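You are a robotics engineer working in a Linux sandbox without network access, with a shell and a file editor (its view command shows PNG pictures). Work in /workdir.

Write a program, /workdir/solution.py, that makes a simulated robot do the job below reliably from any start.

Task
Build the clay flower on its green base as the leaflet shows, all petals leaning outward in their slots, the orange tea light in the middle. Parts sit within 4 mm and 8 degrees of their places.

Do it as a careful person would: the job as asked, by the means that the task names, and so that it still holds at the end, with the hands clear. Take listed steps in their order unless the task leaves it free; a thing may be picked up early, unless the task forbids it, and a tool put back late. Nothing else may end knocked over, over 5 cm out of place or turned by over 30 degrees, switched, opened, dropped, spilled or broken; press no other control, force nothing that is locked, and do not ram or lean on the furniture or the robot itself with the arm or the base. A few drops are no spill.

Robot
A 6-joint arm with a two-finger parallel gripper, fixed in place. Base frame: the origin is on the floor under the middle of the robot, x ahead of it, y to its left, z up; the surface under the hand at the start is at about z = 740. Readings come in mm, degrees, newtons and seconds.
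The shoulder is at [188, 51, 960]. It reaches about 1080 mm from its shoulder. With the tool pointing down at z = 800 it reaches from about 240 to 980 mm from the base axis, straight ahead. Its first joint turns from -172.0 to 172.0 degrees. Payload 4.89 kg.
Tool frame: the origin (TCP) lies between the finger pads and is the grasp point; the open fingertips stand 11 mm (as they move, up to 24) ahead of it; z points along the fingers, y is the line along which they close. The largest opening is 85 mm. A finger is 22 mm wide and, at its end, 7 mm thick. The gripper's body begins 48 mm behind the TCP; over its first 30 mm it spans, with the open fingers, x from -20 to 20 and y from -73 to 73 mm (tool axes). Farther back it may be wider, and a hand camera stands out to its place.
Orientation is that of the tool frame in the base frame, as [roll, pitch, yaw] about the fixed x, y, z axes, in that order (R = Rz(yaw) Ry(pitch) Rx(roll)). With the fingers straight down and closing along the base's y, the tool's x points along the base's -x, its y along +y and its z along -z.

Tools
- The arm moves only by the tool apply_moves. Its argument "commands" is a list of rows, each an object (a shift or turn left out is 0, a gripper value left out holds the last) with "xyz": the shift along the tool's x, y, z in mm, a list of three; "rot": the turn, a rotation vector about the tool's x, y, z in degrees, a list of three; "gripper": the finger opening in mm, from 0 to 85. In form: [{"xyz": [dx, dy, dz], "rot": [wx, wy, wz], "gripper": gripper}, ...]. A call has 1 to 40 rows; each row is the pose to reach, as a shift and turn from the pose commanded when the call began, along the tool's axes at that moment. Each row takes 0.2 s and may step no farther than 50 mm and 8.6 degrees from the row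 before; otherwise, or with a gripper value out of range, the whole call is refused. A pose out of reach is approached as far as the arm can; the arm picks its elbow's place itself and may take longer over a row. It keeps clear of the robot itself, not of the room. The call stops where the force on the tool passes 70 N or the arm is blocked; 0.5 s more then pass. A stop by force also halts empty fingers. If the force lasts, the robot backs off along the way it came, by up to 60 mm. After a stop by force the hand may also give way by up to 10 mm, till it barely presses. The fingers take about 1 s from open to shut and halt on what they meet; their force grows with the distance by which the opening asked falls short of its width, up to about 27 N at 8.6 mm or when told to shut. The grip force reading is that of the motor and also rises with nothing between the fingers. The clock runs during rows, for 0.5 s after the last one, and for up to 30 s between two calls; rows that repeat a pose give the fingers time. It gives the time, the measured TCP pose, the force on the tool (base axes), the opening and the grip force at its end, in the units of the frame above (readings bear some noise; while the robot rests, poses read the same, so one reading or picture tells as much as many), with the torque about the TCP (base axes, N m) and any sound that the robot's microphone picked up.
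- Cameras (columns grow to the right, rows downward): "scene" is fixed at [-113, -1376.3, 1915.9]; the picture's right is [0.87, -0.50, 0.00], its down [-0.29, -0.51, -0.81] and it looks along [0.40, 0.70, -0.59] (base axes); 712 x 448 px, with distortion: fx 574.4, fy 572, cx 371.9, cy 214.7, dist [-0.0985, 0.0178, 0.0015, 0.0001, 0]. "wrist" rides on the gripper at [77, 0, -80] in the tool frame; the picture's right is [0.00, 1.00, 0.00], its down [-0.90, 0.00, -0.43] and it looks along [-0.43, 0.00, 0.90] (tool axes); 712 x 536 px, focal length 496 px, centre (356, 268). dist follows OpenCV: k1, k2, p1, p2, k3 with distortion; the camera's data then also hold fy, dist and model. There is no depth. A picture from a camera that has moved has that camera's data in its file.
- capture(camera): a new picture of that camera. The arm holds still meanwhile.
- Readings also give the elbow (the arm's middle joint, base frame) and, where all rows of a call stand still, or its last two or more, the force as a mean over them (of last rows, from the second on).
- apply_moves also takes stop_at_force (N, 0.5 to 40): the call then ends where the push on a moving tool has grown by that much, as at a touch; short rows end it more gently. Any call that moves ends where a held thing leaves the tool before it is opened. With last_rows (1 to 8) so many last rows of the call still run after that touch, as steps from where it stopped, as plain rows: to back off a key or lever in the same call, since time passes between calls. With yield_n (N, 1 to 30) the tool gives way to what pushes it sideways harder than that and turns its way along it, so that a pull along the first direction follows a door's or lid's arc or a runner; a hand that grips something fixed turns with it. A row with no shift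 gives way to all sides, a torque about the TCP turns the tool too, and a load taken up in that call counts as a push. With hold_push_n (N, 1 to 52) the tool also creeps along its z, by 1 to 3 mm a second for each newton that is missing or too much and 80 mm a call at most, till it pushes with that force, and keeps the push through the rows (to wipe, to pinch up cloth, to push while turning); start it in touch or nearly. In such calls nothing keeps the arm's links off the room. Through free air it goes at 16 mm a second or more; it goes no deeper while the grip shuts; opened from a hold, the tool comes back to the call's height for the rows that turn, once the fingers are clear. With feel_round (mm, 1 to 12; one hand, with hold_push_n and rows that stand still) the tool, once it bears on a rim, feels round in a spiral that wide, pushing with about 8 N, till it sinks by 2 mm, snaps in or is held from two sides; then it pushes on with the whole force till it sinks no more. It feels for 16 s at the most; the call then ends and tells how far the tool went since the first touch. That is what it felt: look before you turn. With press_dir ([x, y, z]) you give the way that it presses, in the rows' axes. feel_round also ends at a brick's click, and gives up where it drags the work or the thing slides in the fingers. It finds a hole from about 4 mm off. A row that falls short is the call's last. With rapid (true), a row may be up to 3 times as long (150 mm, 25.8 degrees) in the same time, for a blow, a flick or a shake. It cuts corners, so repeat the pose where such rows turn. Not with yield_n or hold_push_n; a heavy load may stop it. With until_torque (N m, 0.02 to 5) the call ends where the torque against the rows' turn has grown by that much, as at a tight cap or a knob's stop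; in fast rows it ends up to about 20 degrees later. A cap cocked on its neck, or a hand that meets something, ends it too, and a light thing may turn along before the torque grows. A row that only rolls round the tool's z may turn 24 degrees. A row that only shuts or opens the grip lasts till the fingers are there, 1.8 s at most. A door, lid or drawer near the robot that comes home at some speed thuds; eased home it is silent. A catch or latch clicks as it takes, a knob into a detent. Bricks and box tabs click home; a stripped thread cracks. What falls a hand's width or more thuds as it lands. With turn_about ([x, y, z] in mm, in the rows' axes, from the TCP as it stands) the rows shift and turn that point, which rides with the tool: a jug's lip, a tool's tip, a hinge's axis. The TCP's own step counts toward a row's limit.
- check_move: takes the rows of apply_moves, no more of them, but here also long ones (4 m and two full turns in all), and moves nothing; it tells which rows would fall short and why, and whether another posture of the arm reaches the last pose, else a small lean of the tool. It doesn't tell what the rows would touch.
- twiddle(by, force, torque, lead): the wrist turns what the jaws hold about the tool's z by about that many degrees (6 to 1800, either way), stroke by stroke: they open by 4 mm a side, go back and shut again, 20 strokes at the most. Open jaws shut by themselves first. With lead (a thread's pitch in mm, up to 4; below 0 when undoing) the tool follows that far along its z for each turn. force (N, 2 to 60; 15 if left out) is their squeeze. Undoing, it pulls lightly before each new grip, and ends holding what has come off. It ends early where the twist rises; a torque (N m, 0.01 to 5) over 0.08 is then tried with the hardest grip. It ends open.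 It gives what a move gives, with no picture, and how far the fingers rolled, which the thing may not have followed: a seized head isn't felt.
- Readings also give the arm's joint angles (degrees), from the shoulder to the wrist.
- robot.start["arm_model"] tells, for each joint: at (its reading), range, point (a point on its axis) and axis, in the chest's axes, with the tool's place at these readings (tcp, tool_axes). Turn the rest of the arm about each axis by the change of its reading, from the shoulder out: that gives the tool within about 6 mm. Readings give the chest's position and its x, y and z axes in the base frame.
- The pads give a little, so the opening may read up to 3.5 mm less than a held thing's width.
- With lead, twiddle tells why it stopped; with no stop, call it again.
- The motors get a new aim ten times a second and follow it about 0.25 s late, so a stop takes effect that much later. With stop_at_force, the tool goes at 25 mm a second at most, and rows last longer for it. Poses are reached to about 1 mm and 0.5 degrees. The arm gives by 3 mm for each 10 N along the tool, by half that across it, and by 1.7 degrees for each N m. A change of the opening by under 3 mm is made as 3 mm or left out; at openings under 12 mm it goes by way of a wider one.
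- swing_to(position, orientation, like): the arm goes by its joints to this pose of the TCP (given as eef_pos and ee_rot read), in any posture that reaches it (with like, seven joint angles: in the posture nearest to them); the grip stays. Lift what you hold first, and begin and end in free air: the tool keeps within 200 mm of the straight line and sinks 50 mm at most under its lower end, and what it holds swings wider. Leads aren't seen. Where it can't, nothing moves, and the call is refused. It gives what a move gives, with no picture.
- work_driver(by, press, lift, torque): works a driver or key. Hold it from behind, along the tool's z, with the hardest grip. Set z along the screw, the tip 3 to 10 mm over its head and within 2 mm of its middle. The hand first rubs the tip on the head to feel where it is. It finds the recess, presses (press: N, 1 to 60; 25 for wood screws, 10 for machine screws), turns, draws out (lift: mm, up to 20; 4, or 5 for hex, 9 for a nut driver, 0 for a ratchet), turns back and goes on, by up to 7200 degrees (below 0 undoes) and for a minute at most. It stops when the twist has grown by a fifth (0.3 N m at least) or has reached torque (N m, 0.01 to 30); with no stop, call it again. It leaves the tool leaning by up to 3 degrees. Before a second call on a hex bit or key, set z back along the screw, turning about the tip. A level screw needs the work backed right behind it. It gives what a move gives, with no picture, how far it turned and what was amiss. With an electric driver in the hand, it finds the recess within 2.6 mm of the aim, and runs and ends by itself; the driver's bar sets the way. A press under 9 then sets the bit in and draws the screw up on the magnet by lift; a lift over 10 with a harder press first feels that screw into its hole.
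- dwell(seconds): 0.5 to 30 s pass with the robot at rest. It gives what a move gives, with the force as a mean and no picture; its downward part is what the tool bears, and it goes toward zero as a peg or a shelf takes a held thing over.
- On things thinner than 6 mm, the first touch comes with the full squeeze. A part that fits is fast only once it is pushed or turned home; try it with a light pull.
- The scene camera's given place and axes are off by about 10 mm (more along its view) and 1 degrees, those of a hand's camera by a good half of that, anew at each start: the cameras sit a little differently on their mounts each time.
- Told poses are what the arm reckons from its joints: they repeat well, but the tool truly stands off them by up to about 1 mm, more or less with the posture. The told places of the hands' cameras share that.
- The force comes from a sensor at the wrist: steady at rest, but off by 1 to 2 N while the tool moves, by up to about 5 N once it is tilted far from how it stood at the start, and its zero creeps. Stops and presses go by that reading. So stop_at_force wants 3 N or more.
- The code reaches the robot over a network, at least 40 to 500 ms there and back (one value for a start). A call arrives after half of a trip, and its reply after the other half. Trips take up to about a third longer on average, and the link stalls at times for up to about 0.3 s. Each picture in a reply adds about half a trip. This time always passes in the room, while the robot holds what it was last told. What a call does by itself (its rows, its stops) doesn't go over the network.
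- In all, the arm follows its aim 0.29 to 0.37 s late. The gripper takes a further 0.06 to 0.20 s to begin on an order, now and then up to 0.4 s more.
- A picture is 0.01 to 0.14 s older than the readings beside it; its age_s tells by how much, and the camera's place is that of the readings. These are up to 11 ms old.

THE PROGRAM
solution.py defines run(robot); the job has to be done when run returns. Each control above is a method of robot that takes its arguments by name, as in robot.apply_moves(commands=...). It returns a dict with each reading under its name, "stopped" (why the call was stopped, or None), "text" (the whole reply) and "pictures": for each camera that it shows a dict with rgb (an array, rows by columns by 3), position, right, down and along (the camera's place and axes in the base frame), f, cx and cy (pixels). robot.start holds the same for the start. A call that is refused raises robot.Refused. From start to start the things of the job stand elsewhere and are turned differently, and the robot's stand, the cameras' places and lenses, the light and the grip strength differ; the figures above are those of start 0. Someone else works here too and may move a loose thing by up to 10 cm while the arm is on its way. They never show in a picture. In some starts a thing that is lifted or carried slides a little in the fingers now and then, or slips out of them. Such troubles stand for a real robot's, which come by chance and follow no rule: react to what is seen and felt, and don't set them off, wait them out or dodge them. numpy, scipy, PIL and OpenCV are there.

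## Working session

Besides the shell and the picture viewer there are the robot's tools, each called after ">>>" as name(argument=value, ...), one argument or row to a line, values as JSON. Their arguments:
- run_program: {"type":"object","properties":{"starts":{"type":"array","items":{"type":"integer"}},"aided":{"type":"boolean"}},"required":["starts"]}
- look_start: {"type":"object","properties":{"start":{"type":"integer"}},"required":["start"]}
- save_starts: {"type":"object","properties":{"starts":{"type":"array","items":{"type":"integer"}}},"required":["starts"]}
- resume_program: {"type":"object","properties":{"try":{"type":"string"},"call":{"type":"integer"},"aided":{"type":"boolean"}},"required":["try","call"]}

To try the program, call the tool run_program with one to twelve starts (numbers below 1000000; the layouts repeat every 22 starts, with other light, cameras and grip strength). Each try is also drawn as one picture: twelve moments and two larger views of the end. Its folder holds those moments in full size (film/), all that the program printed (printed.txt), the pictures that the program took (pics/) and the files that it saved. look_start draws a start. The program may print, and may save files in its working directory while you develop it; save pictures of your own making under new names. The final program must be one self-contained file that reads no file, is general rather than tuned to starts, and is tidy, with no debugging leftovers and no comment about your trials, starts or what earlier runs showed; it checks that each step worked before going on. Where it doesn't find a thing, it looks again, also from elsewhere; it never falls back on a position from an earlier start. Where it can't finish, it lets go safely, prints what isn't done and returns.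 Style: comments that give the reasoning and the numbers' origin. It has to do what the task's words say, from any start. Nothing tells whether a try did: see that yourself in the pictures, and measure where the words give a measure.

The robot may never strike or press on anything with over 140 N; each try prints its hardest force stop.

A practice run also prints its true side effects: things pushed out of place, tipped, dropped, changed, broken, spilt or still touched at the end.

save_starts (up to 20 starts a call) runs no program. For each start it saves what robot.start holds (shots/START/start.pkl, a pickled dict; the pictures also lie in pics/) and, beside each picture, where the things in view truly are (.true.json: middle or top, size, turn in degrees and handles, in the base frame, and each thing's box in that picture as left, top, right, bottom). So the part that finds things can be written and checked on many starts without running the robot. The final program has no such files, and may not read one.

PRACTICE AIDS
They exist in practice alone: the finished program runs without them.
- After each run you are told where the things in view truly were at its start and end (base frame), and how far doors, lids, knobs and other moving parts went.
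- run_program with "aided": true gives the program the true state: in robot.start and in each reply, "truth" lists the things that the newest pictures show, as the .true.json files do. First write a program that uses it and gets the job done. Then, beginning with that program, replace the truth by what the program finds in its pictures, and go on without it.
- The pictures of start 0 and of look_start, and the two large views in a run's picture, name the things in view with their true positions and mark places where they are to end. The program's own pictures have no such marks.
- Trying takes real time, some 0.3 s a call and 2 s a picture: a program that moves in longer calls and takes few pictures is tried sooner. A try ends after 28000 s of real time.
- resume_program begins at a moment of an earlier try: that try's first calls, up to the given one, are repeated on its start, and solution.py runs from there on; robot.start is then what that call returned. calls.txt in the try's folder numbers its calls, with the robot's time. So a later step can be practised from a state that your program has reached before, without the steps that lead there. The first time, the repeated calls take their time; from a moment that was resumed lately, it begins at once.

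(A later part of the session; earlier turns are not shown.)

>>> run_program(
  starts=[10,14,18,19,30,39],
  aided=true,
)

```text
start 10: the program ran to its end; ended at 1080 s after 475 calls; force stops 0; side effects: none; picture: runs/026_start10/film.png
truly, at the start (base frame, mm): clay flower base middle [452.0, 476.0, 756.0], turned -168.0 degrees; clay petal ring middle [484.0, 659.0, 755.0], turned -118.0 degrees; clay candle seat middle [635.0, -4.0, 751.0], turned 62.0 degrees; orange tea light middle [881.0, 126.0, 747.0], turned 48.0 degrees; large clay petal middle [641.0, 836.0, 753.0], turned 128.0 degrees; large clay petal middle [718.0, 368.0, 743.0], turned -162.0 degrees; large clay petal middle [599.0, 579.0, 753.0], turned -16.0 degrees; large clay petal middle [491.0, 759.0, 743.0], turned -172.0 degrees; large clay petal middle [795.0, 767.0, 743.0], turned 3.0 degrees; small clay petal middle [619.0, 386.0, 744.0], turned 97.0 degrees; small clay petal middle [584.0, 452.0, 744.0], turned -1.0 degrees; small clay petal middle [763.0, 252.0, 744.0], turned 40.0 degrees; small clay petal middle [797.0, -15.0, 744.0], turned -37.0 degrees; small clay petal middle [513.0, 177.0, 744.0], turned -48.0 degrees
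truly, at the end (base frame, mm): clay flower base middle [452.0, 476.0, 756.0], turned -168.0 degrees; clay petal ring middle [452.0, 477.0, 776.0], turned -96.0 degrees; clay candle seat middle [452.0, 477.0, 793.0], turned 30.0 degrees; orange tea light middle [453.0, 476.0, 805.0], turned 25.0 degrees; large clay petal middle [392.0, 532.0, 772.0], turned 48.0 degrees; large clay petal middle [485.0, 551.0, 772.0], turned -24.0 degrees; large clay petal middle [469.0, 399.0, 772.0], turned -168.0 degrees; large clay petal middle [532.0, 469.0, 772.0], turned -96.0 degrees; large clay petal middle [382.0, 437.0, 772.0], turned 120.0 degrees; small clay petal middle [434.0, 436.0, 791.0], turned 156.0 degrees; small clay petal middle [490.0, 500.0, 791.0], turned -60.0 degrees; small clay petal middle [485.0, 447.0, 791.0], turned -132.0 degrees; small clay petal middle [442.0, 521.0, 791.0], turned 12.0 degrees; small clay petal middle [407.0, 482.0, 791.0], turned 84.0 degrees; large petal drying board middle [669.0, 703.0, 750.0], turned -91.0 degrees; flower leaflet middle [917.0, 393.0, 873.0], turned -91.0 degrees

start 14: the program ran to its end; ended at 1450 s after 602 calls; force stops 0; side effects: none; picture: runs/026_start14/film.png
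truly, at the start (base frame, mm): clay flower base middle [418.0, 493.0, 756.0], turned -124.0 degrees; clay petal ring middle [221.0, 644.0, 755.0], turned 133.0 degrees; clay candle seat middle [643.0, 191.0, 751.0], turned 144.0 degrees; orange tea light middle [499.0, 328.0, 747.0], turned 64.0 degrees; large clay petal middle [547.0, 731.0, 743.0], turned -70.0 degrees; large clay petal middle [410.0, 885.0, 743.0], turned -91.0 degrees; large clay petal middle [122.0, 721.0, 743.0], turned 43.0 degrees; large clay petal middle [143.0, 951.0, 743.0], turned -63.0 degrees; large clay petal middle [461.0, 678.0, 743.0], turned 58.0 degrees; small clay petal middle [811.0, 640.0, 744.0], turned 160.0 degrees; small clay petal middle [535.0, 580.0, 744.0], turned 133.0 degrees; small clay petal middle [844.0, 202.0, 744.0], turned -134.0 degrees; small clay petal middle [589.0, 679.0, 744.0], turned 12.0 degrees; small clay petal middle [487.0, 264.0, 744.0], turned -114.0 degrees; small petal drying board middle [715.0, 436.0, 750.0], turned -45.0 degrees
truly, at the end (base frame, mm): clay flower base middle [418.0, 493.0, 756.0], turned -124.0 degrees; clay petal ring middle [417.0, 494.0, 776.0], turned 92.0 degrees; clay candle seat middle [417.0, 493.0, 793.0], turned 167.0 degrees; orange tea light middle [417.0, 494.0, 805.0], turned 82.0 degrees; large clay petal middle [484.0, 450.0, 772.0], turned -124.0 degrees; large clay petal middle [395.0, 417.0, 772.0], turned 164.0 degrees; large clay petal middle [480.0, 544.0, 772.0], turned -52.0 degrees; large clay petal middle [337.0, 491.0, 772.0], turned 92.0 degrees; large clay petal middle [389.0, 569.0, 772.0], turned 20.0 degrees; small clay petal middle [380.0, 519.0, 791.0], turned 56.0 degrees; small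 clay petal middle [429.0, 537.0, 791.0], turned -16.0 degrees; small clay petal middle [462.0, 496.0, 791.0], turned -88.0 degrees; small clay petal middle [382.0, 466.0, 791.0], turned 128.0 degrees; small clay petal middle [433.0, 452.0, 791.0], turned -160.0 degrees; small petal drying board middle [715.0, 436.0, 750.0], turned -45.0 degrees; large petal drying board middle [333.0, 817.0, 750.0], turned -45.0 degrees

start 18: the program ran to its end; ended at 1012 s after 423 calls; force stops 0; side effects: none; picture: runs/026_start18/film.png
truly, at the start (base frame, mm): clay flower base middle [421.0, 551.0, 756.0], turned -32.0 degrees; clay petal ring middle [179.0, 568.0, 755.0], turned -29.0 degrees; clay candle seat middle [505.0, 408.0, 751.0], turned -123.0 degrees; orange tea light middle [616.0, 271.0, 747.0], turned 25.0 degrees; large clay petal middle [113.0, 700.0, 743.0], turned 5.0 degrees; large clay petal middle [576.0, 606.0, 743.0], turned 166.0 degrees; large clay petal middle [88.0, 851.0, 743.0], turned 77.0 degrees; large clay petal middle [277.0, 948.0, 753.0], turned 165.0 degrees; large clay petal middle [407.0, 795.0, 753.0], turned 142.0 degrees; small clay petal middle [765.0, 450.0, 744.0], turned 16.0 degrees; small clay petal middle [862.0, 407.0, 744.0], turned -156.0 degrees; small clay petal middle [348.0, 339.0, 744.0], turned 115.0 degrees; small clay petal middle [485.0, 327.0, 744.0], turned 55.0 degrees; small clay petal middle [932.0, 352.0, 744.0], turned -71.0 degrees
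truly, at the end (base frame, mm): clay flower base middle [421.0, 551.0, 756.0], turned -32.0 degrees; clay petal ring middle [420.0, 550.0, 776.0], turned -33.0 degrees; clay candle seat middle [420.0, 550.0, 793.0], turned -114.0 degrees; orange tea light middle [419.0, 550.0, 805.0], turned 61.0 degrees; large clay petal middle [498.0, 531.0, 772.0], turned -104.0 degrees; large clay petal middle [462.0, 618.0, 772.0], turned -32.0 degrees; large clay petal middle [426.0, 470.0, 772.0], turned -176.0 degrees; large clay petal middle [368.0, 611.0, 772.0], turned 40.0 degrees; large clay petal middle [346.0, 519.0, 772.0], turned 112.0 degrees; small clay petal middle [395.0, 512.0, 791.0], turned 147.0 degrees; small clay petal middle [417.0, 595.0, 791.0], turned 3.0 degrees; small clay petal middle [376.0, 561.0, 791.0], turned 75.0 degrees; small clay petal middle [462.0, 566.0, 791.0], turned -69.0 degrees; small clay petal middle [448.0, 515.0, 791.0], turned -141.0 degrees; large petal drying board middle [312.0, 786.0, 750.0], turned -48.0 degrees; small petal drying board middle [680.0, 400.0, 750.0], turned -45.0 degrees

start 19: the program ran to its end; ended at 1049 s after 487 calls; force stops 0; side effects: none; picture: runs/026_start19/film.png
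truly, at the start (base frame, mm): clay flower base middle [580.0, -148.0, 756.0], turned -101.0 degrees; clay petal ring middle [775.0, -74.0, 755.0], turned 146.0 degrees; clay candle seat middle [412.0, -331.0, 751.0], turned -24.0 degrees; orange tea light middle [661.0, -656.0, 747.0], turned -84.0 degrees; large clay petal middle [1072.0, -150.0, 743.0], turned 113.0 degrees; large clay petal middle [928.0, 52.0, 743.0], turned 172.0 degrees; large clay petal middle [790.0, -234.0, 743.0], turned 129.0 degrees; large clay petal middle [682.0, -293.0, 743.0], turned 87.0 degrees; large clay petal middle [852.0, 35.0, 743.0], turned 4.0 degrees; small clay petal middle [348.0, -459.0, 744.0], turned -28.0 degrees; small clay petal middle [700.0, -412.0, 744.0], turned -114.0 degrees; small clay petal middle [434.0, -556.0, 749.0], turned 2.0 degrees; small clay petal middle [708.0, -558.0, 744.0], turned -17.0 degrees; small clay petal middle [478.0, -484.0, 753.0], turned -98.0 degrees; small petal drying board middle [577.0, -503.0, 750.0], turned -135.0 degrees
truly, at the end (base frame, mm): clay flower base middle [580.0, -148.0, 756.0], turned -101.0 degrees; clay petal ring middle [579.0, -148.0, 776.0], turned 115.0 degrees; clay candle seat middle [579.0, -148.0, 793.0], turned -5.0 degrees; orange tea light middle [579.0, -148.0, 805.0], turned -47.0 degrees; large clay petal middle [524.0, -89.0, 772.0], turned 43.0 degrees; large clay petal middle [590.0, -227.0, 772.0], turned -172.0 degrees; large clay petal middle [617.0, -77.0, 772.0], turned -29.0 degrees; large clay petal middle [507.0, -182.0, 772.0], turned 115.0 degrees; large clay petal middle [658.0, -162.0, 772.0], turned -101.0 degrees; small clay petal middle [610.0, -181.0, 791.0], turned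 -137.0 degrees; small clay petal middle [535.0, -139.0, 791.0], turned 79.0 degrees; small clay petal middle [558.0, -187.0, 791.0], turned 151.0 degrees; small clay petal middle [574.0, -103.0, 791.0], turned 7.0 degrees; small clay petal middle [620.0, -128.0, 791.0], turned -65.0 degrees; large petal drying board middle [959.0, -121.0, 750.0], turned -135.0 degrees; flower leaflet middle [947.0, -468.0, 873.0], turned -130.0 degrees

start 30: the program ran to its end; ended at 1125 s after 522 calls; force stops 0; side effects: none; picture: runs/026_start30/film.png
truly, at the start (base frame, mm): clay flower base middle [364.0, 607.0, 756.0], turned 99.0 degrees; clay petal ring middle [454.0, 357.0, 755.0], turned 177.0 degrees; clay candle seat middle [673.0, -80.0, 751.0], turned 121.0 degrees; orange tea light middle [872.0, 123.0, 747.0], turned 86.0 degrees; large clay petal middle [544.0, 523.0, 743.0], turned 84.0 degrees; large clay petal middle [623.0, 429.0, 743.0], turned 118.0 degrees; large clay petal middle [546.0, 747.0, 743.0], turned -76.0 degrees; large clay petal middle [566.0, 895.0, 743.0], turned 8.0 degrees; large clay petal middle [758.0, 651.0, 753.0], turned 18.0 degrees; small clay petal middle [533.0, 12.0, 744.0], turned 133.0 degrees; small clay petal middle [591.0, 371.0, 744.0], turned 7.0 degrees; small clay petal middle [787.0, 498.0, 744.0], turned -82.0 degrees; small clay petal middle [741.0, 343.0, 744.0], turned 167.0 degrees; small clay petal middle [699.0, 371.0, 744.0], turned -56.0 degrees
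truly, at the end (base frame, mm): clay flower base middle [364.0, 607.0, 756.0], turned 99.0 degrees; clay petal ring middle [366.0, 607.0, 776.0], turned 172.0 degrees; clay candle seat middle [366.0, 607.0, 793.0], turned -162.0 degrees; orange tea light middle [366.0, 607.0, 805.0], turned 113.0 degrees; large clay petal middle [422.0, 665.0, 772.0], turned -45.0 degrees; large clay petal middle [353.0, 528.0, 772.0], turned 171.0 degrees; large clay petal middle [438.0, 571.0, 772.0], turned -117.0 degrees; large clay petal middle [329.0, 679.0, 772.0], turned 27.0 degrees; large clay petal middle [286.0, 594.0, 772.0], turned 99.0 degrees; small clay petal middle [387.0, 567.0, 791.0], turned -152.0 degrees; small clay petal middle [326.0, 627.0, 791.0], turned 64.0 degrees; small clay petal middle [334.0, 575.0, 791.0], turned 136.0 degrees; small clay petal middle [373.0, 652.0, 791.0], turned -8.0 degrees; small clay petal middle [410.0, 615.0, 791.0], turned -80.0 degrees; large petal drying board middle [684.0, 685.0, 750.0], turned -91.0 degrees

start 39: the program ran to its end; ended at 974 s after 434 calls; force stops 0; side effects: none; picture: runs/026_start39/film.png
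truly, at the start (base frame, mm): clay flower base middle [141.0, 604.0, 756.0], turned -80.0 degrees; clay petal ring middle [428.0, 445.0, 755.0], turned 112.0 degrees; clay candle seat middle [511.0, 331.0, 751.0], turned 76.0 degrees; orange tea light middle [608.0, 305.0, 747.0], turned 126.0 degrees; large clay petal middle [180.0, 948.0, 743.0], turned -158.0 degrees; large clay petal middle [543.0, 723.0, 743.0], turned 72.0 degrees; large clay petal middle [264.0, 850.0, 754.0], turned -47.0 degrees; large clay petal middle [275.0, 732.0, 743.0], turned -89.0 degrees; large clay petal middle [114.0, 913.0, 743.0], turned 47.0 degrees; small clay petal middle [464.0, 640.0, 744.0], turned -25.0 degrees; small clay petal middle [475.0, 551.0, 744.0], turned 116.0 degrees; small clay petal middle [552.0, 597.0, 744.0], turned -139.0 degrees; small clay petal middle [344.0, 633.0, 744.0], turned -118.0 degrees; small clay petal middle [808.0, 577.0, 744.0], turned 106.0 degrees
truly, at the end (base frame, mm): clay flower base middle [141.0, 604.0, 756.0], turned -80.0 degrees; clay petal ring middle [139.0, 604.0, 776.0], turned 136.0 degrees; clay candle seat middle [138.0, 603.0, 793.0], turned 136.0 degrees; orange tea light middle [139.0, 603.0, 805.0], turned 178.0 degrees; large clay petal middle [219.0, 617.0, 772.0], turned -80.0 degrees; large clay petal middle [67.0, 639.0, 772.0], turned 64.0 degrees; large clay petal middle [177.0, 533.0, 772.0], turned -152.0 degrees; large clay petal middle [151.0, 683.0, 772.0], turned -8.0 degrees; large clay petal middle [83.0, 546.0, 772.0], turned 136.0 degrees; small clay petal middle [118.0, 644.0, 791.0], turned 28.0 degrees; small clay petal middle [171.0, 635.0, 791.0], turned -44.0 degrees; small clay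 petal middle [94.0, 596.0, 791.0], turned 100.0 degrees; small clay petal middle [179.0, 584.0, 791.0], turned -116.0 degrees; small clay petal middle [132.0, 559.0, 791.0], turned 172.0 degrees; large petal drying board middle [345.0, 857.0, 750.0], turned -46.0 degrees
```

```bash
cd /workdir; cp -r src src_026; python3 dev/rep.py 026
```

```text
== 026_start10 #59 t120 survey ([1, 1, 1, 1, 4, 5, 2, 1], 'calib', [0.2, 4.8, -5.2, -0.7, 
  #220 small petal held fit: d [-0.95  1.07  0.77] rot [-6.84 -1.61 -5.32] edge 0.59>0.87 score 0.86 w 35.4
  #268 small petal held fit: d [ 0.12 -0.96 -0.05] rot [ 3.03 -1.89  3.06] edge 0.72>0.92 score 0.92 w 35.7
  moves 3 blind 0 printed: 
  moved []
== 026_start14 #54 t114 survey ([1, 1, 1, 1, 5, 5, 2, 1], 'calib', [-1.1, -2.4, -11.1, -0.
  #159 small petal    #165 F [-1.6, 0.8, 0.0] stopped in row 7: the held thing left the tool; the commanded pose is now the measured one | 
  #159 small petal    dropped [537.8 553.4 816. ]
  #176 t399 search ('small petal', array([537.8, 553.4, 740. ]))
  #304 t720 search ('small petal', array([588.48, 679.52, 744.06]))
  #474 large petal    #480 F [-2.6, 1.3, -0.1] stopped in row 6: the held thing left the tool; the commanded pose is now the measured one | 
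  #474 large petal    dropped [288.1 630.4 815.4]
  #486 t1168 search ('large petal', array([288.1, 630.4, 740. ]))
  #493 large petal before [-0.09 -0.4  -0.54] 0.15
  #496 t1189 take False toll 0.0 cost 1.38 lean 40 cam -0.6 width 51.7/71.9 open 72
  #555 t1329 search ('large petal', array([250.1 , 700.56, 743.67]))
  #580 large petal held fit: d [ 0.25  0.78 -0.41] rot [-4.2  -0.06 -2.32] edge 0.69>0.88 score 0.87 w 51.5
  moves 6 blind 1 printed: 
  moved [(495, 'large clay petal', [251.0, 720.0, 744.0], (86, 465)), (496, 'large clay petal', [226.0, 730.0, 744.0], (27, 495))]
== 026_start18 #46 t81 survey ([1, 1, 1, 1, 5, 5, 2, 1], 'calib', [2.2, 1.7, -4.4, -0.2, -
  #76 candle seat parts worst 0.69 0.7 0
  moves 2 blind 1 printed: 
  moved []
== 026_start19 #47 t94 survey ([1, 1, 1, 1, 5, 5, 2, 1], 'calib', [-5.8, 0.2, 3.0, -0.2, 0
  #53 ring before [ 0.    0.25 -0.  ] 0.22
  #56 t117 take False toll 0.0 cost 0.24 lean 0 cam 0.0 width 35.4/55.2 open 55
  #66 ring    #72 F [-0.5, -0.1, -0.7] stopped in row 7: the held thing left the tool; the commanded pose is now the measured one | 
  #66 ring    dropped [748.7 -14.7 829.6]
  #79 t160 search ('ring', array([748.7, -14.7, 740. ]))
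  #314 small petal held fit: d [ 0.98  0.67 -1.28] rot [-3.53 -1.73 -3.68] edge 0.73>0.93 score 0.92 w 35.6
  #340 large petal held fit: d [-0.11  1.24 -1.69] rot [-5.24 -1.2  -2.54] edge 0.60>0.88 score 0.88 w 51.5
  #447 large petal    #455 F [0.5, 0.6, -1.5] stopped in row 9: the held thing left the tool; the commanded pose is now the measured one | 
  #447 large petal    dropped [ 957.7 -175.   880.6]
  #460 t992 search ('large petal', array([ 957.7, -175. ,  740. ]))
  moves 2 blind 0 printed: 
  moved [(455, 'large clay petal', [1001.0, -172.0, 753.0], (75, 0))]
== 026_start30 #62 t124 survey ([1, 1, 1, 1, 4, 5, 2, 1], 'calib', [6.6, -0.5, 3.8, 0.1, -
  #282 t600 search ('small petal', array([525.38, 424.81, 743.82]))
  #476 t1031 search ('large petal', array([549.88, 600.72, 744.51]))
  moves 5 blind 1 printed: 
  moved []
== 026_start39 #56 t114 survey ([1, 1, 1, 1, 5, 5, 2, 1], 'calib', [2.0, 4.2, 5.6, -0.7, 0
  #246 small petal held fit: d [ 0.75 -1.08  0.25] rot [ 4.35 -1.61  3.11] edge 0.71>0.94 score 0.94 w 35.6
  #271 large petal held fit: d [ 1.47  1.75 -0.99] rot [-6.51 -0.81 -3.12] edge 0.47>0.91 score 0.90 w 51.2
  moves 2 blind 0 printed: 
  moved []
```

>>> run_program(
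  starts=[47,48,49,50,51,57,60,64,65,55,56,53],
  aided=true,
)

```text
start 47: the program ran to its end; ended at 969 s after 439 calls; force stops 0; side effects: none; picture: runs/027_start47/film.png
truly, at the start (base frame, mm): clay flower base middle [482.0, 581.0, 756.0], turned -130.0 degrees; clay petal ring middle [204.0, 579.0, 755.0], turned -178.0 degrees; clay candle seat middle [749.0, 484.0, 751.0], turned -40.0 degrees; orange tea light middle [465.0, 328.0, 747.0], turned 54.0 degrees; large clay petal middle [390.0, 444.0, 743.0], turned 135.0 degrees; large clay petal middle [359.0, 695.0, 753.0], turned -84.0 degrees; large clay petal middle [265.0, 872.0, 755.0], turned -124.0 degrees; large clay petal middle [111.0, 698.0, 743.0], turned 88.0 degrees; small clay petal middle [470.0, 372.0, 744.0], turned 109.0 degrees; small clay petal middle [871.0, 425.0, 744.0], turned -118.0 degrees; small clay petal middle [640.0, 220.0, 744.0], turned -79.0 degrees; small clay petal middle [327.0, 472.0, 744.0], turned -102.0 degrees; small clay petal middle [554.0, 274.0, 744.0], turned 137.0 degrees; large petal drying board middle [351.0, 791.0, 750.0], turned -38.0 degrees
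truly, at the end (base frame, mm): clay flower base middle [482.0, 581.0, 756.0], turned -130.0 degrees; clay petal ring middle [482.0, 582.0, 776.0], turned 159.0 degrees; clay candle seat middle [482.0, 581.0, 793.0], turned -23.0 degrees; orange tea light middle [482.0, 582.0, 805.0], turned 38.0 degrees; large clay petal middle [549.0, 624.0, 772.0], turned -58.0 degrees; large clay petal middle [543.0, 530.0, 772.0], turned -130.0 degrees; large clay petal middle [462.0, 660.0, 772.0], turned 14.0 degrees; large clay petal middle [451.0, 507.0, 772.0], turned 158.0 degrees; large clay petal middle [401.0, 587.0, 772.0], turned 86.0 degrees; small clay petal middle [526.0, 579.0, 791.0], turned -93.0 degrees; small clay petal middle [444.0, 557.0, 791.0], turned 123.0 degrees; small clay petal middle [498.0, 624.0, 791.0], turned -21.0 degrees; small clay petal middle [493.0, 538.0, 791.0], turned -165.0 degrees; small clay petal middle [446.0, 610.0, 791.0], turned 51.0 degrees; flower leaflet middle [710.0, 729.0, 873.0], turned -43.0 degrees; small petal drying board middle [680.0, 400.0, 750.0], turned -45.0 degrees

start 48: the program ran to its end; ended at 926 s after 439 calls; force stops 0; side effects: none; picture: runs/027_start48/film.png
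truly, at the start (base frame, mm): clay flower base middle [358.0, 613.0, 756.0], turned -45.0 degrees; clay petal ring middle [154.0, 537.0, 755.0], turned 154.0 degrees; clay candle seat middle [450.0, 261.0, 751.0], turned 64.0 degrees; orange tea light middle [324.0, 477.0, 747.0], turned -36.0 degrees; large clay petal middle [24.0, 633.0, 743.0], turned -124.0 degrees; large clay petal middle [189.0, 714.0, 743.0], turned 48.0 degrees; large clay petal middle [551.0, 671.0, 743.0], turned -132.0 degrees; large clay petal middle [3.0, 764.0, 743.0], turned 79.0 degrees; large clay petal middle [224.0, 820.0, 753.0], turned -21.0 degrees; small clay petal middle [537.0, 298.0, 744.0], turned 164.0 degrees; small clay petal middle [468.0, 429.0, 744.0], turned -145.0 degrees; small clay petal middle [803.0, 359.0, 744.0], turned -167.0 degrees; small clay petal middle [628.0, 588.0, 753.0], turned 143.0 degrees; small clay petal middle [433.0, 762.0, 744.0], turned 102.0 degrees
truly, at the end (base frame, mm): clay flower base middle [358.0, 613.0, 756.0], turned -45.0 degrees; clay petal ring middle [357.0, 612.0, 776.0], turned 171.0 degrees; clay candle seat middle [357.0, 611.0, 793.0], turned 97.0 degrees; orange tea light middle [356.0, 612.0, 805.0], turned -41.0 degrees; large clay petal middle [320.0, 683.0, 772.0], turned 27.0 degrees; large clay petal middle [413.0, 669.0, 772.0], turned -45.0 degrees; large clay petal middle [429.0, 576.0, 772.0], turned -117.0 degrees; large clay petal middle [277.0, 600.0, 772.0], turned 99.0 degrees; large clay petal middle [345.0, 532.0, 772.0], turned 171.0 degrees; small clay petal middle [401.0, 619.0, 791.0], turned -81.0 degrees; small clay petal middle [317.0, 633.0, 791.0], turned 63.0 degrees; small clay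 petal middle [325.0, 580.0, 791.0], turned 135.0 degrees; small clay petal middle [377.0, 572.0, 791.0], turned -153.0 degrees; small clay petal middle [364.0, 656.0, 791.0], turned -9.0 degrees; large petal drying board middle [242.0, 898.0, 750.0], turned -49.0 degrees; flower leaflet middle [606.0, 839.0, 873.0], turned -43.0 degrees

start 49: the program ran to its end; ended at 1497 s after 742 calls; force stops 0; side effects: none; picture: runs/027_start49/film.png
truly, at the start (base frame, mm): clay flower base middle [355.0, 626.0, 756.0], turned -46.0 degrees; clay petal ring middle [134.0, 591.0, 755.0], turned 88.0 degrees; clay candle seat middle [518.0, 604.0, 751.0], turned -26.0 degrees; orange tea light middle [470.0, 762.0, 747.0], turned 48.0 degrees; large clay petal middle [119.0, 973.0, 753.0], turned -88.0 degrees; large clay petal middle [21.0, 891.0, 743.0], turned 25.0 degrees; large clay petal middle [270.0, 521.0, 743.0], turned -80.0 degrees; large clay petal middle [292.0, 912.0, 753.0], turned 171.0 degrees; large clay petal middle [407.0, 822.0, 743.0], turned 38.0 degrees; small clay petal middle [494.0, 309.0, 744.0], turned 81.0 degrees; small clay petal middle [386.0, 345.0, 744.0], turned -113.0 degrees; small clay petal middle [564.0, 690.0, 744.0], turned -39.0 degrees; small clay petal middle [727.0, 510.0, 744.0], turned 141.0 degrees; small clay petal middle [431.0, 472.0, 744.0], turned -76.0 degrees
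truly, at the end (base frame, mm): clay flower base middle [355.0, 626.0, 756.0], turned -46.0 degrees; clay petal ring middle [354.0, 625.0, 776.0], turned 97.0 degrees; clay candle seat middle [354.0, 625.0, 793.0], turned -74.0 degrees; orange tea light middle [355.0, 625.0, 805.0], turned 64.0 degrees; large clay petal middle [340.0, 546.0, 772.0], turned 170.0 degrees; large clay petal middle [425.0, 588.0, 772.0], turned -118.0 degrees; large clay petal middle [412.0, 681.0, 772.0], turned -46.0 degrees; large clay petal middle [319.0, 697.0, 772.0], turned 26.0 degrees; large clay petal middle [274.0, 614.0, 772.0], turned 98.0 degrees; small clay petal middle [399.0, 631.0, 791.0], turned -83.0 degrees; small clay petal middle [373.0, 585.0, 791.0], turned -155.0 degrees; small clay petal middle [322.0, 594.0, 791.0], turned 133.0 degrees; small clay petal middle [315.0, 647.0, 791.0], turned 61.0 degrees; small clay petal middle [362.0, 670.0, 791.0], turned -11.0 degrees; small petal drying board middle [609.0, 471.0, 750.0], turned -45.0 degrees; large petal drying board middle [214.0, 886.0, 750.0], turned -45.0 degrees

start 50: the program ran to its end; ended at 1122 s after 488 calls; force stops 0; side effects: none; picture: runs/027_start50/film.png
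truly, at the start (base frame, mm): clay flower base middle [414.0, 507.0, 756.0], turned -139.0 degrees; clay petal ring middle [224.0, 433.0, 755.0], turned -179.0 degrees; clay candle seat middle [531.0, 346.0, 751.0], turned 19.0 degrees; orange tea light middle [379.0, 342.0, 747.0], turned -105.0 degrees; large clay petal middle [175.0, 731.0, 743.0], turned 142.0 degrees; large clay petal middle [242.0, 979.0, 743.0], turned -123.0 degrees; large clay petal middle [37.0, 801.0, 743.0], turned -8.0 degrees; large clay petal middle [519.0, 656.0, 743.0], turned 171.0 degrees; large clay petal middle [170.0, 554.0, 743.0], turned -136.0 degrees; small clay petal middle [492.0, 260.0, 744.0], turned -128.0 degrees; small clay petal middle [519.0, 560.0, 744.0], turned 102.0 degrees; small clay petal middle [651.0, 601.0, 744.0], turned -49.0 degrees; small clay petal middle [753.0, 485.0, 744.0], turned 174.0 degrees; small clay petal middle [778.0, 193.0, 744.0], turned -164.0 degrees; small petal drying board middle [680.0, 400.0, 750.0], turned -45.0 degrees
truly, at the end (base frame, mm): clay flower base middle [414.0, 507.0, 756.0], turned -139.0 degrees; clay petal ring middle [413.0, 507.0, 776.0], turned 150.0 degrees; clay candle seat middle [413.0, 507.0, 793.0], turned 27.0 degrees; orange tea light middle [413.0, 507.0, 805.0], turned -107.0 degrees; large clay petal middle [406.0, 588.0, 772.0], turned 5.0 degrees; large clay petal middle [372.0, 439.0, 772.0], turned 149.0 degrees; large clay petal middle [465.0, 447.0, 772.0], turned -139.0 degrees; large clay petal middle [335.0, 526.0, 772.0], turned 77.0 degrees; large clay petal middle [487.0, 539.0, 772.0], turned -67.0 degrees; small clay petal middle [418.0, 463.0, 791.0], turned -174.0 degrees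; small clay petal middle [436.0, 546.0, 791.0], turned -30.0 degrees; small clay petal middle [457.0, 498.0, 791.0], turned -102.0 degrees; small clay petal middle [383.0, 541.0, 791.0], turned 42.0 degrees; small clay petal middle [372.0, 489.0, 791.0], turned 114.0 degrees; small petal drying board middle [680.0, 400.0, 750.0], turned -45.0 degrees; large petal drying board middle [298.0, 782.0, 750.0], turned -45.0 degrees

start 51: the program ran to its end; ended at 1697 s after 655 calls; force stops 0; side effects: none; picture: runs/027_start51/film.png
truly, at the start (base frame, mm): clay flower base middle [477.0, 545.0, 756.0], turned -57.0 degrees; clay petal ring middle [343.0, 436.0, 755.0], turned 23.0 degrees; clay candle seat middle [594.0, 262.0, 751.0], turned 69.0 degrees; orange tea light middle [281.0, 548.0, 747.0], turned 140.0 degrees; large clay petal middle [391.0, 920.0, 743.0], turned 106.0 degrees; large clay petal middle [559.0, 650.0, 743.0], turned 99.0 degrees; large clay petal middle [266.0, 747.0, 754.0], turned -13.0 degrees; large clay petal middle [423.0, 782.0, 754.0], turned 129.0 degrees; large clay petal middle [118.0, 652.0, 743.0], turned 175.0 degrees; small clay petal middle [673.0, 574.0, 751.0], turned -127.0 degrees; small clay petal middle [659.0, 359.0, 744.0], turned 34.0 degrees; small clay petal middle [604.0, 420.0, 744.0], turned -147.0 degrees; small clay petal middle [942.0, 436.0, 744.0], turned -84.0 degrees; small clay petal middle [894.0, 312.0, 744.0], turned -110.0 degrees
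truly, at the end (base frame, mm): clay flower base middle [441.0, 534.0, 756.0], turned -57.0 degrees; clay petal ring middle [440.0, 533.0, 776.0], turned 16.0 degrees; clay candle seat middle [439.0, 532.0, 793.0], turned 84.0 degrees; orange tea light middle [440.0, 532.0, 805.0], turned 124.0 degrees; large clay petal middle [418.0, 610.0, 772.0], turned 15.0 degrees; large clay petal middle [507.0, 577.0, 772.0], turned -57.0 degrees; large clay petal middle [360.0, 537.0, 772.0], turned 87.0 degrees; large clay petal middle [412.0, 457.0, 772.0], turned 159.0 degrees; large clay petal middle [503.0, 483.0, 772.0], turned -129.0 degrees; small clay petal middle [402.0, 508.0, 791.0], turned 124.0 degrees; small clay petal middle [405.0, 561.0, 791.0], turned 52.0 degrees; small clay petal middle [485.0, 531.0, 791.0], turned -92.0 degrees; small clay petal middle [452.0, 489.0, 791.0], turned -164.0 degrees; small clay petal middle [456.0, 575.0, 791.0], turned -20.0 degrees; large petal drying board middle [343.0, 767.0, 750.0], turned -39.0 degrees; small petal drying board middle [715.0, 436.0, 750.0], turned -45.0 degrees

start 57: the program ran to its end; ended at 1142 s after 515 calls; force stops 0; side effects: none; picture: runs/027_start57/film.png
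truly, at the start (base frame, mm): clay flower base middle [484.0, 625.0, 756.0], turned 133.0 degrees; clay petal ring middle [161.0, 501.0, 755.0], turned 131.0 degrees; clay candle seat middle [661.0, 218.0, 751.0], turned -162.0 degrees; orange tea light middle [432.0, 391.0, 747.0], turned -152.0 degrees; large clay petal middle [366.0, 929.0, 743.0], turned -67.0 degrees; large clay petal middle [383.0, 494.0, 743.0], turned 111.0 degrees; large clay petal middle [376.0, 710.0, 754.0], turned 64.0 degrees; large clay petal middle [73.0, 719.0, 743.0], turned 61.0 degrees; large clay petal middle [88.0, 879.0, 743.0], turned -55.0 degrees; small clay petal middle [800.0, 461.0, 744.0], turned -139.0 degrees; small clay petal middle [301.0, 434.0, 744.0], turned 71.0 degrees; small clay petal middle [360.0, 316.0, 744.0], turned -110.0 degrees; small clay petal middle [619.0, 289.0, 750.0], turned 17.0 degrees; small clay petal middle [458.0, 291.0, 744.0], turned 124.0 degrees; small petal drying board middle [647.0, 425.0, 750.0], turned -48.0 degrees
truly, at the end (base frame, mm): clay flower base middle [485.0, 625.0, 756.0], turned 133.0 degrees; clay petal ring middle [486.0, 627.0, 776.0], turned 133.0 degrees; clay candle seat middle [486.0, 626.0, 793.0], turned -138.0 degrees; orange tea light middle [485.0, 626.0, 805.0], turned -109.0 degrees; large clay petal middle [427.0, 571.0, 772.0], turned 133.0 degrees; large clay petal middle [501.0, 705.0, 772.0], turned -11.0 degrees; large clay petal middle [565.0, 637.0, 772.0], turned -83.0 degrees; large clay petal middle [415.0, 665.0, 772.0], turned 61.0 degrees; large clay petal middle [520.0, 554.0, 772.0], turned -155.0 degrees; small clay petal middle [441.0, 621.0, 791.0], turned 97.0 degrees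; small clay petal middle [467.0, 667.0, 791.0], turned 25.0 degrees; small clay petal middle [519.0, 657.0, 791.0], turned -47.0 degrees; small clay petal middle [478.0, 582.0, 791.0], turned 169.0 degrees; small clay petal middle [525.0, 605.0, 791.0], turned -119.0 degrees; flower leaflet middle [655.0, 787.0, 873.0], turned -43.0 degrees; small petal drying board middle [647.0, 425.0, 750.0], turned -48.0 degrees

start 60: the program ran to its end; ended at 914 s after 448 calls; force stops 0; side effects: none; picture: runs/027_start60/film.png
truly, at the start (base frame, mm): clay flower base middle [343.0, 578.0, 756.0], turned 43.0 degrees; clay petal ring middle [465.0, 734.0, 755.0], turned -137.0 degrees; clay candle seat middle [549.0, 279.0, 751.0], turned 108.0 degrees; orange tea light middle [168.0, 516.0, 747.0], turned 148.0 degrees; large clay petal middle [117.0, 829.0, 743.0], turned 69.0 degrees; large clay petal middle [210.0, 689.0, 743.0], turned 45.0 degrees; large clay petal middle [409.0, 792.0, 744.0], turned -142.0 degrees; large clay petal middle [6.0, 769.0, 743.0], turned 141.0 degrees; large clay petal middle [124.0, 663.0, 743.0], turned -69.0 degrees; small clay petal middle [767.0, 532.0, 744.0], turned -31.0 degrees; small clay petal middle [542.0, 565.0, 744.0], turned -72.0 degrees; small clay petal middle [465.0, 356.0, 744.0], turned -39.0 degrees; small clay petal middle [433.0, 467.0, 744.0], turned -5.0 degrees; small clay petal middle [751.0, 356.0, 756.0], turned 30.0 degrees; small petal drying board middle [651.0, 442.0, 750.0], turned -43.0 degrees
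truly, at the end (base frame, mm): clay flower base middle [343.0, 578.0, 756.0], turned 43.0 degrees; clay petal ring middle [343.0, 577.0, 776.0], turned -101.0 degrees; clay candle seat middle [343.0, 577.0, 793.0], turned 152.0 degrees; orange tea light middle [343.0, 577.0, 805.0], turned 137.0 degrees; large clay petal middle [271.0, 543.0, 772.0], turned 115.0 degrees; large clay petal middle [382.0, 647.0, 772.0], turned -29.0 degrees; large clay petal middle [354.0, 497.0, 772.0], turned -173.0 degrees; large clay petal middle [422.0, 561.0, 772.0], turned -101.0 degrees; large clay petal middle [289.0, 636.0, 772.0], turned 43.0 degrees; small clay petal middle [299.0, 585.0, 791.0], turned 79.0 degrees; small clay petal middle [321.0, 538.0, 791.0], turned 151.0 degrees; small clay petal middle [384.0, 596.0, 791.0], turned -65.0 degrees; small clay petal middle [337.0, 622.0, 791.0], turned 7.0 degrees; small clay petal middle [374.0, 544.0, 791.0], turned -137.0 degrees; large petal drying board middle [262.0, 817.0, 750.0], turned -45.0 degrees; small petal drying board middle [651.0, 442.0, 750.0], turned -43.0 degrees

start 64: the program ran to its end; ended at 1359 s after 575 calls; force stops 0; side effects: none; picture: runs/027_start64/film.png
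truly, at the start (base frame, mm): clay flower base middle [665.0, 148.0, 756.0], turned -92.0 degrees; clay petal ring middle [431.0, 273.0, 755.0], turned 91.0 degrees; clay candle seat middle [801.0, -87.0, 751.0], turned -178.0 degrees; orange tea light middle [546.0, -33.0, 747.0], turned 53.0 degrees; large clay petal middle [569.0, 350.0, 743.0], turned -54.0 degrees; large clay petal middle [849.0, 560.0, 743.0], turned -71.0 degrees; large clay petal middle [508.0, 68.0, 743.0], turned -99.0 degrees; large clay petal middle [795.0, 640.0, 743.0], turned 78.0 degrees; large clay petal middle [473.0, 502.0, 743.0], turned 46.0 degrees; small clay petal middle [437.0, -26.0, 744.0], turned 31.0 degrees; small clay petal middle [626.0, -212.0, 754.0], turned -53.0 degrees; small clay petal middle [816.0, 4.0, 744.0], turned -2.0 degrees; small clay petal middle [906.0, -118.0, 744.0], turned 59.0 degrees; small clay petal middle [802.0, 197.0, 744.0], turned -179.0 degrees
truly, at the end (base frame, mm): clay flower base middle [665.0, 148.0, 756.0], turned -92.0 degrees; clay petal ring middle [663.0, 148.0, 776.0], turned 52.0 degrees; clay candle seat middle [663.0, 148.0, 793.0], turned -161.0 degrees; orange tea light middle [663.0, 148.0, 805.0], turned 66.0 degrees; large clay petal middle [685.0, 71.0, 772.0], turned -164.0 degrees; large clay petal middle [597.0, 103.0, 772.0], turned 124.0 degrees; large clay petal middle [744.0, 146.0, 772.0], turned -92.0 degrees; large clay petal middle [691.0, 224.0, 772.0], turned -20.0 degrees; large clay petal middle [600.0, 198.0, 772.0], turned 52.0 degrees; small clay petal middle [698.0, 120.0, 791.0], turned -128.0 degrees; small clay petal middle [651.0, 191.0, 791.0], turned 16.0 degrees; small clay petal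 middle [648.0, 106.0, 791.0], turned 160.0 degrees; small clay petal middle [618.0, 150.0, 791.0], turned 88.0 degrees; small clay petal middle [700.0, 173.0, 791.0], turned -56.0 degrees; small petal drying board middle [691.0, -114.0, 750.0], turned -81.0 degrees; flower leaflet middle [966.0, 142.0, 873.0], turned -86.0 degrees

start 65: the program ran to its end; ended at 992 s after 475 calls; force stops 0; side effects: none; picture: runs/027_start65/film.png
truly, at the start (base frame, mm): clay flower base middle [272.0, 473.0, 756.0], turned 120.0 degrees; clay petal ring middle [127.0, 625.0, 755.0], turned 36.0 degrees; clay candle seat middle [818.0, 438.0, 751.0], turned 119.0 degrees; orange tea light middle [386.0, 364.0, 747.0], turned -47.0 degrees; large clay petal middle [293.0, 903.0, 747.0], turned -147.0 degrees; large clay petal middle [90.0, 723.0, 743.0], turned -71.0 degrees; large clay petal middle [329.0, 650.0, 743.0], turned 11.0 degrees; large clay petal middle [329.0, 807.0, 754.0], turned 52.0 degrees; large clay petal middle [256.0, 993.0, 743.0], turned -178.0 degrees; small clay petal middle [514.0, 297.0, 744.0], turned -139.0 degrees; small clay petal middle [757.0, 601.0, 744.0], turned 143.0 degrees; small clay petal middle [431.0, 566.0, 744.0], turned -93.0 degrees; small clay petal middle [588.0, 665.0, 744.0], turned -14.0 degrees; small clay petal middle [501.0, 760.0, 744.0], turned -108.0 degrees; small petal drying board middle [609.0, 471.0, 750.0], turned -45.0 degrees
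truly, at the end (base frame, mm): clay flower base middle [271.0, 473.0, 756.0], turned 120.0 degrees; clay petal ring middle [272.0, 473.0, 776.0], turned 48.0 degrees; clay candle seat middle [272.0, 473.0, 793.0], turned 151.0 degrees; orange tea light middle [272.0, 474.0, 805.0], turned -37.0 degrees; large clay petal middle [203.0, 433.0, 772.0], turned 120.0 degrees; large clay petal middle [353.0, 465.0, 772.0], turned -96.0 degrees; large clay petal middle [304.0, 547.0, 772.0], turned -24.0 degrees; large clay petal middle [290.0, 395.0, 772.0], turned -168.0 degrees; large clay petal middle [212.0, 526.0, 772.0], turned 48.0 degrees; small clay petal middle [227.0, 479.0, 791.0], turned 84.0 degrees; small clay petal middle [263.0, 517.0, 791.0], turned 12.0 degrees; small clay petal middle [311.0, 496.0, 791.0], turned -60.0 degrees; small clay petal middle [305.0, 443.0, 791.0], turned -132.0 degrees; small clay petal middle [254.0, 432.0, 791.0], turned 156.0 degrees; large petal drying board middle [212.0, 854.0, 750.0], turned -42.0 degrees; small petal drying board middle [609.0, 471.0, 750.0], turned -45.0 degrees

start 55: the program ran to its end; ended at 952 s after 464 calls; force stops 0; side effects: none; picture: runs/027_start55/film.png
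truly, at the start (base frame, mm): clay flower base middle [695.0, 220.0, 756.0], turned -52.0 degrees; clay petal ring middle [471.0, 191.0, 755.0], turned -128.0 degrees; clay candle seat middle [868.0, -21.0, 751.0], turned 122.0 degrees; orange tea light middle [761.0, 363.0, 747.0], turned -111.0 degrees; large clay petal middle [413.0, 441.0, 743.0], turned -59.0 degrees; large clay petal middle [593.0, 343.0, 753.0], turned 11.0 degrees; large clay petal middle [666.0, 627.0, 743.0], turned 36.0 degrees; large clay petal middle [573.0, 660.0, 743.0], turned 60.0 degrees; large clay petal middle [398.0, 282.0, 743.0], turned -55.0 degrees; small clay petal middle [720.0, -74.0, 744.0], turned -119.0 degrees; small clay petal middle [1043.0, -50.0, 744.0], turned 105.0 degrees; small clay petal middle [598.0, 49.0, 744.0], turned 47.0 degrees; small clay petal middle [888.0, -75.0, 744.0], turned 33.0 degrees; small clay petal middle [1037.0, 125.0, 744.0], turned 118.0 degrees
truly, at the end (base frame, mm): clay flower base middle [695.0, 220.0, 756.0], turned -52.0 degrees; clay petal ring middle [694.0, 219.0, 776.0], turned -124.0 degrees; clay candle seat middle [693.0, 219.0, 793.0], turned 149.0 degrees; orange tea light middle [693.0, 219.0, 805.0], turned -119.0 degrees; large clay petal middle [672.0, 141.0, 772.0], turned 164.0 degrees; large clay petal middle [757.0, 268.0, 772.0], turned -52.0 degrees; large clay petal middle [614.0, 216.0, 772.0], turned 92.0 degrees; large clay petal middle [667.0, 294.0, 772.0], turned 20.0 degrees; large clay petal middle [761.0, 174.0, 772.0], turned -124.0 degrees; small clay petal middle [739.0, 221.0, 791.0], turned -88.0 degrees; small clay petal middle [710.0, 177.0, 791.0], turned -160.0 degrees; small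 clay petal middle [656.0, 244.0, 791.0], turned 56.0 degrees; small clay petal middle [706.0, 263.0, 791.0], turned -16.0 degrees; small clay petal middle [658.0, 191.0, 791.0], turned 128.0 degrees; small petal drying board middle [927.0, 82.0, 750.0], turned -45.0 degrees; flower leaflet middle [951.0, 391.0, 873.0], turned -41.0 degrees

start 56: the program ran to its end; ended at 1163 s after 485 calls; force stops 0; side effects: none; picture: runs/027_start56/film.png
truly, at the start (base frame, mm): clay flower base middle [596.0, -380.0, 756.0], turned 102.0 degrees; clay petal ring middle [485.0, -203.0, 755.0], turned -73.0 degrees; clay candle seat middle [616.0, -842.0, 751.0], turned 148.0 degrees; orange tea light middle [760.0, -481.0, 747.0], turned 98.0 degrees; large clay petal middle [458.0, 21.0, 743.0], turned 113.0 degrees; large clay petal middle [345.0, -132.0, 743.0], turned 151.0 degrees; large clay petal middle [787.0, -42.0, 743.0], turned 110.0 degrees; large clay petal middle [742.0, -294.0, 743.0], turned 118.0 degrees; large clay petal middle [503.0, -72.0, 743.0], turned 88.0 degrees; small clay petal middle [427.0, -342.0, 744.0], turned -81.0 degrees; small clay petal middle [751.0, -420.0, 744.0], turned -141.0 degrees; small clay petal middle [768.0, -636.0, 744.0], turned 82.0 degrees; small clay petal middle [350.0, -477.0, 744.0], turned 3.0 degrees; small clay petal middle [529.0, -555.0, 744.0], turned -106.0 degrees
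truly, at the end (base frame, mm): clay flower base middle [596.0, -380.0, 756.0], turned 102.0 degrees; clay petal ring middle [597.0, -379.0, 776.0], turned -41.0 degrees; clay candle seat middle [598.0, -379.0, 793.0], turned 19.0 degrees; orange tea light middle [597.0, -379.0, 805.0], turned 101.0 degrees; large clay petal middle [519.0, -397.0, 772.0], turned 102.0 degrees; large clay petal middle [590.0, -459.0, 772.0], turned 174.0 degrees; large clay petal middle [651.0, -319.0, 772.0], turned -42.0 degrees; large clay petal middle [671.0, -412.0, 772.0], turned -114.0 degrees; large clay petal middle [557.0, -310.0, 772.0], turned 30.0 degrees; small clay petal middle [621.0, -418.0, 791.0], turned -149.0 degrees; small clay petal middle [602.0, -334.0, 791.0], turned -5.0 degrees; small clay petal middle [568.0, -413.0, 791.0], turned 139.0 degrees; small clay petal middle [641.0, -370.0, 791.0], turned -77.0 degrees; small clay petal middle [556.0, -362.0, 791.0], turned 67.0 degrees; large petal drying board middle [663.0, -108.0, 750.0], turned -90.0 degrees; flower leaflet middle [910.0, -369.0, 873.0], turned -91.0 degrees

start 53: the program ran to its end; ended at 1347 s after 638 calls; force stops 0; side effects: none; picture: runs/027_start53/film.png
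truly, at the start (base frame, mm): clay flower base middle [389.0, 649.0, 756.0], turned -58.0 degrees; clay petal ring middle [155.0, 693.0, 755.0], turned -50.0 degrees; clay candle seat middle [713.0, 328.0, 751.0], turned 105.0 degrees; orange tea light middle [553.0, 374.0, 747.0], turned -132.0 degrees; large clay petal middle [320.0, 985.0, 743.0], turned 148.0 degrees; large clay petal middle [101.0, 898.0, 743.0], turned -29.0 degrees; large clay petal middle [34.0, 735.0, 743.0], turned 73.0 degrees; large clay petal middle [438.0, 838.0, 743.0], turned 19.0 degrees; large clay petal middle [261.0, 519.0, 743.0], turned -137.0 degrees; small clay petal middle [547.0, 665.0, 744.0], turned 115.0 degrees; small clay petal middle [513.0, 487.0, 744.0], turned -108.0 degrees; small clay petal middle [668.0, 640.0, 744.0], turned -123.0 degrees; small clay petal middle [533.0, 731.0, 744.0], turned -150.0 degrees; small clay petal middle [796.0, 650.0, 744.0], turned 21.0 degrees
truly, at the end (base frame, mm): clay flower base middle [389.0, 649.0, 756.0], turned -58.0 degrees; clay petal ring middle [388.0, 648.0, 776.0], turned -58.0 degrees; clay candle seat middle [388.0, 647.0, 793.0], turned 152.0 degrees; orange tea light middle [388.0, 647.0, 805.0], turned -120.0 degrees; large clay petal middle [369.0, 726.0, 772.0], turned 14.0 degrees; large clay petal middle [450.0, 597.0, 772.0], turned -130.0 degrees; large clay petal middle [308.0, 654.0, 772.0], turned 86.0 degrees; large clay petal middle [358.0, 573.0, 772.0], turned 158.0 degrees; large clay petal middle [456.0, 691.0, 772.0], turned -58.0 degrees; small clay petal middle [400.0, 604.0, 791.0], turned -166.0 degrees; small clay petal middle [354.0, 677.0, 791.0], turned 50.0 degrees; small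 clay petal middle [433.0, 645.0, 791.0], turned -94.0 degrees; small clay petal middle [405.0, 690.0, 791.0], turned -22.0 degrees; small clay petal middle [350.0, 624.0, 791.0], turned 122.0 degrees; small petal drying board middle [644.0, 506.0, 750.0], turned -45.0 degrees; large petal drying board middle [262.0, 888.0, 750.0], turned -45.0 degrees
```

```bash
cd /workdir; python3 dev/rep.py 027 | grep -v "held fit.*score 0.[89]" | cut -c1-135
```

```text
== 027_start47 #52 t98 survey ([1, 1, 1, 1, 5, 5, 2, 1], 'calib', [1.8, 3.4, 4.4, -0.4, 0.
  #263 t552 search ('small petal', array([553.81, 273.81, 744.06]))
  moves 1 blind 0 printed: 
  moved []
== 027_start48 #51 t93 survey ([1, 1, 1, 1, 5, 5, 2, 1], 'calib', [-2.0, 2.5, -2.5, 0.3, -

  moves 2 blind 0 printed: 
  moved []
== 027_start49 #53 t91 survey ([1, 1, 1, 1, 5, 5, 2, 1], 'calib', [0.2, 3.7, -0.8, 0.1, 0.
  #242 t480 search ('small petal', array([727.65, 510.93, 744.07]))
  #420 t870 set_down ('HOLDING', {'tolerance': 12})
  #426 t884 set_down ([407.0, 822.0, 779.0], {'tolerance': inf})
  #506 large petal before [ 0.11 -0.09 -0.11] 0.09
  #509 t1060 take False toll 0.0 cost 0.90 lean 40 cam 0.6 width 51.7/72.2 open 72
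  #544 t1122 search ('large petal', array([199.99, 700.17, 743.49]))
  #605 t1226 search ('large petal', array([238.01, 620.3 , 755.16]))
  #653 t1315 search ('large petal', array([238.01, 620.3 , 755.16]))
  #673 t1354 choose ('large petal', [239.0, 619.0, 754.0], 'tilt', '138', 'score 0.60')
  moves 9 blind 0 printed: 
  moved [(508, 'large clay petal', [236.0, 619.0, 756.0], (37, 420))]
== 027_start50 #45 t77 survey ([1, 1, 1, 1, 4, 5, 2, 1], 'calib', [-2.5, 7.5, -2.7, 0.1, 0
  #101 tea light before [ 0.29 -0.15 -0.  ] 0.24
  #104 t216 take False toll 0.0 cost 0.31 lean 0 cam 0.0 width 38.0/58.3 open 58
  #249 t561 search ('small petal', array([753.74, 484.57, 744.07]))
  moves 4 blind 0 printed: 
  moved [(103, 'orange tea light', [334.0, 394.0, 747.0], (69, 0)), (104, 'orange tea light', [314.0, 419.0, 747.0], (32, 103))]
== 027_start51 #46 t91 survey ([1, 1, 1, 1, 4, 5, 2, 1], 'calib', [-8.6, 2.7, -3.7, -0.3, Traceback (most recent call last):
  File "/workdir/dev/rep.py", line 27, in <module>
    if n[:,0].min()<0.7 or n[:,1].max()>2.5 or n[:,2].max()>5: out.append(tag+' parts worst %.2f %.1f %.0f'%(n[:,0].min(),n[:,1].max(),n[:,2].max()))
       ~~~~~~~~~~^^
    return umr_minimum(a, axis, None, out, keepdims, initial, where)
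ValueError: zero-size array to reduction operation minimum which has no identity
```

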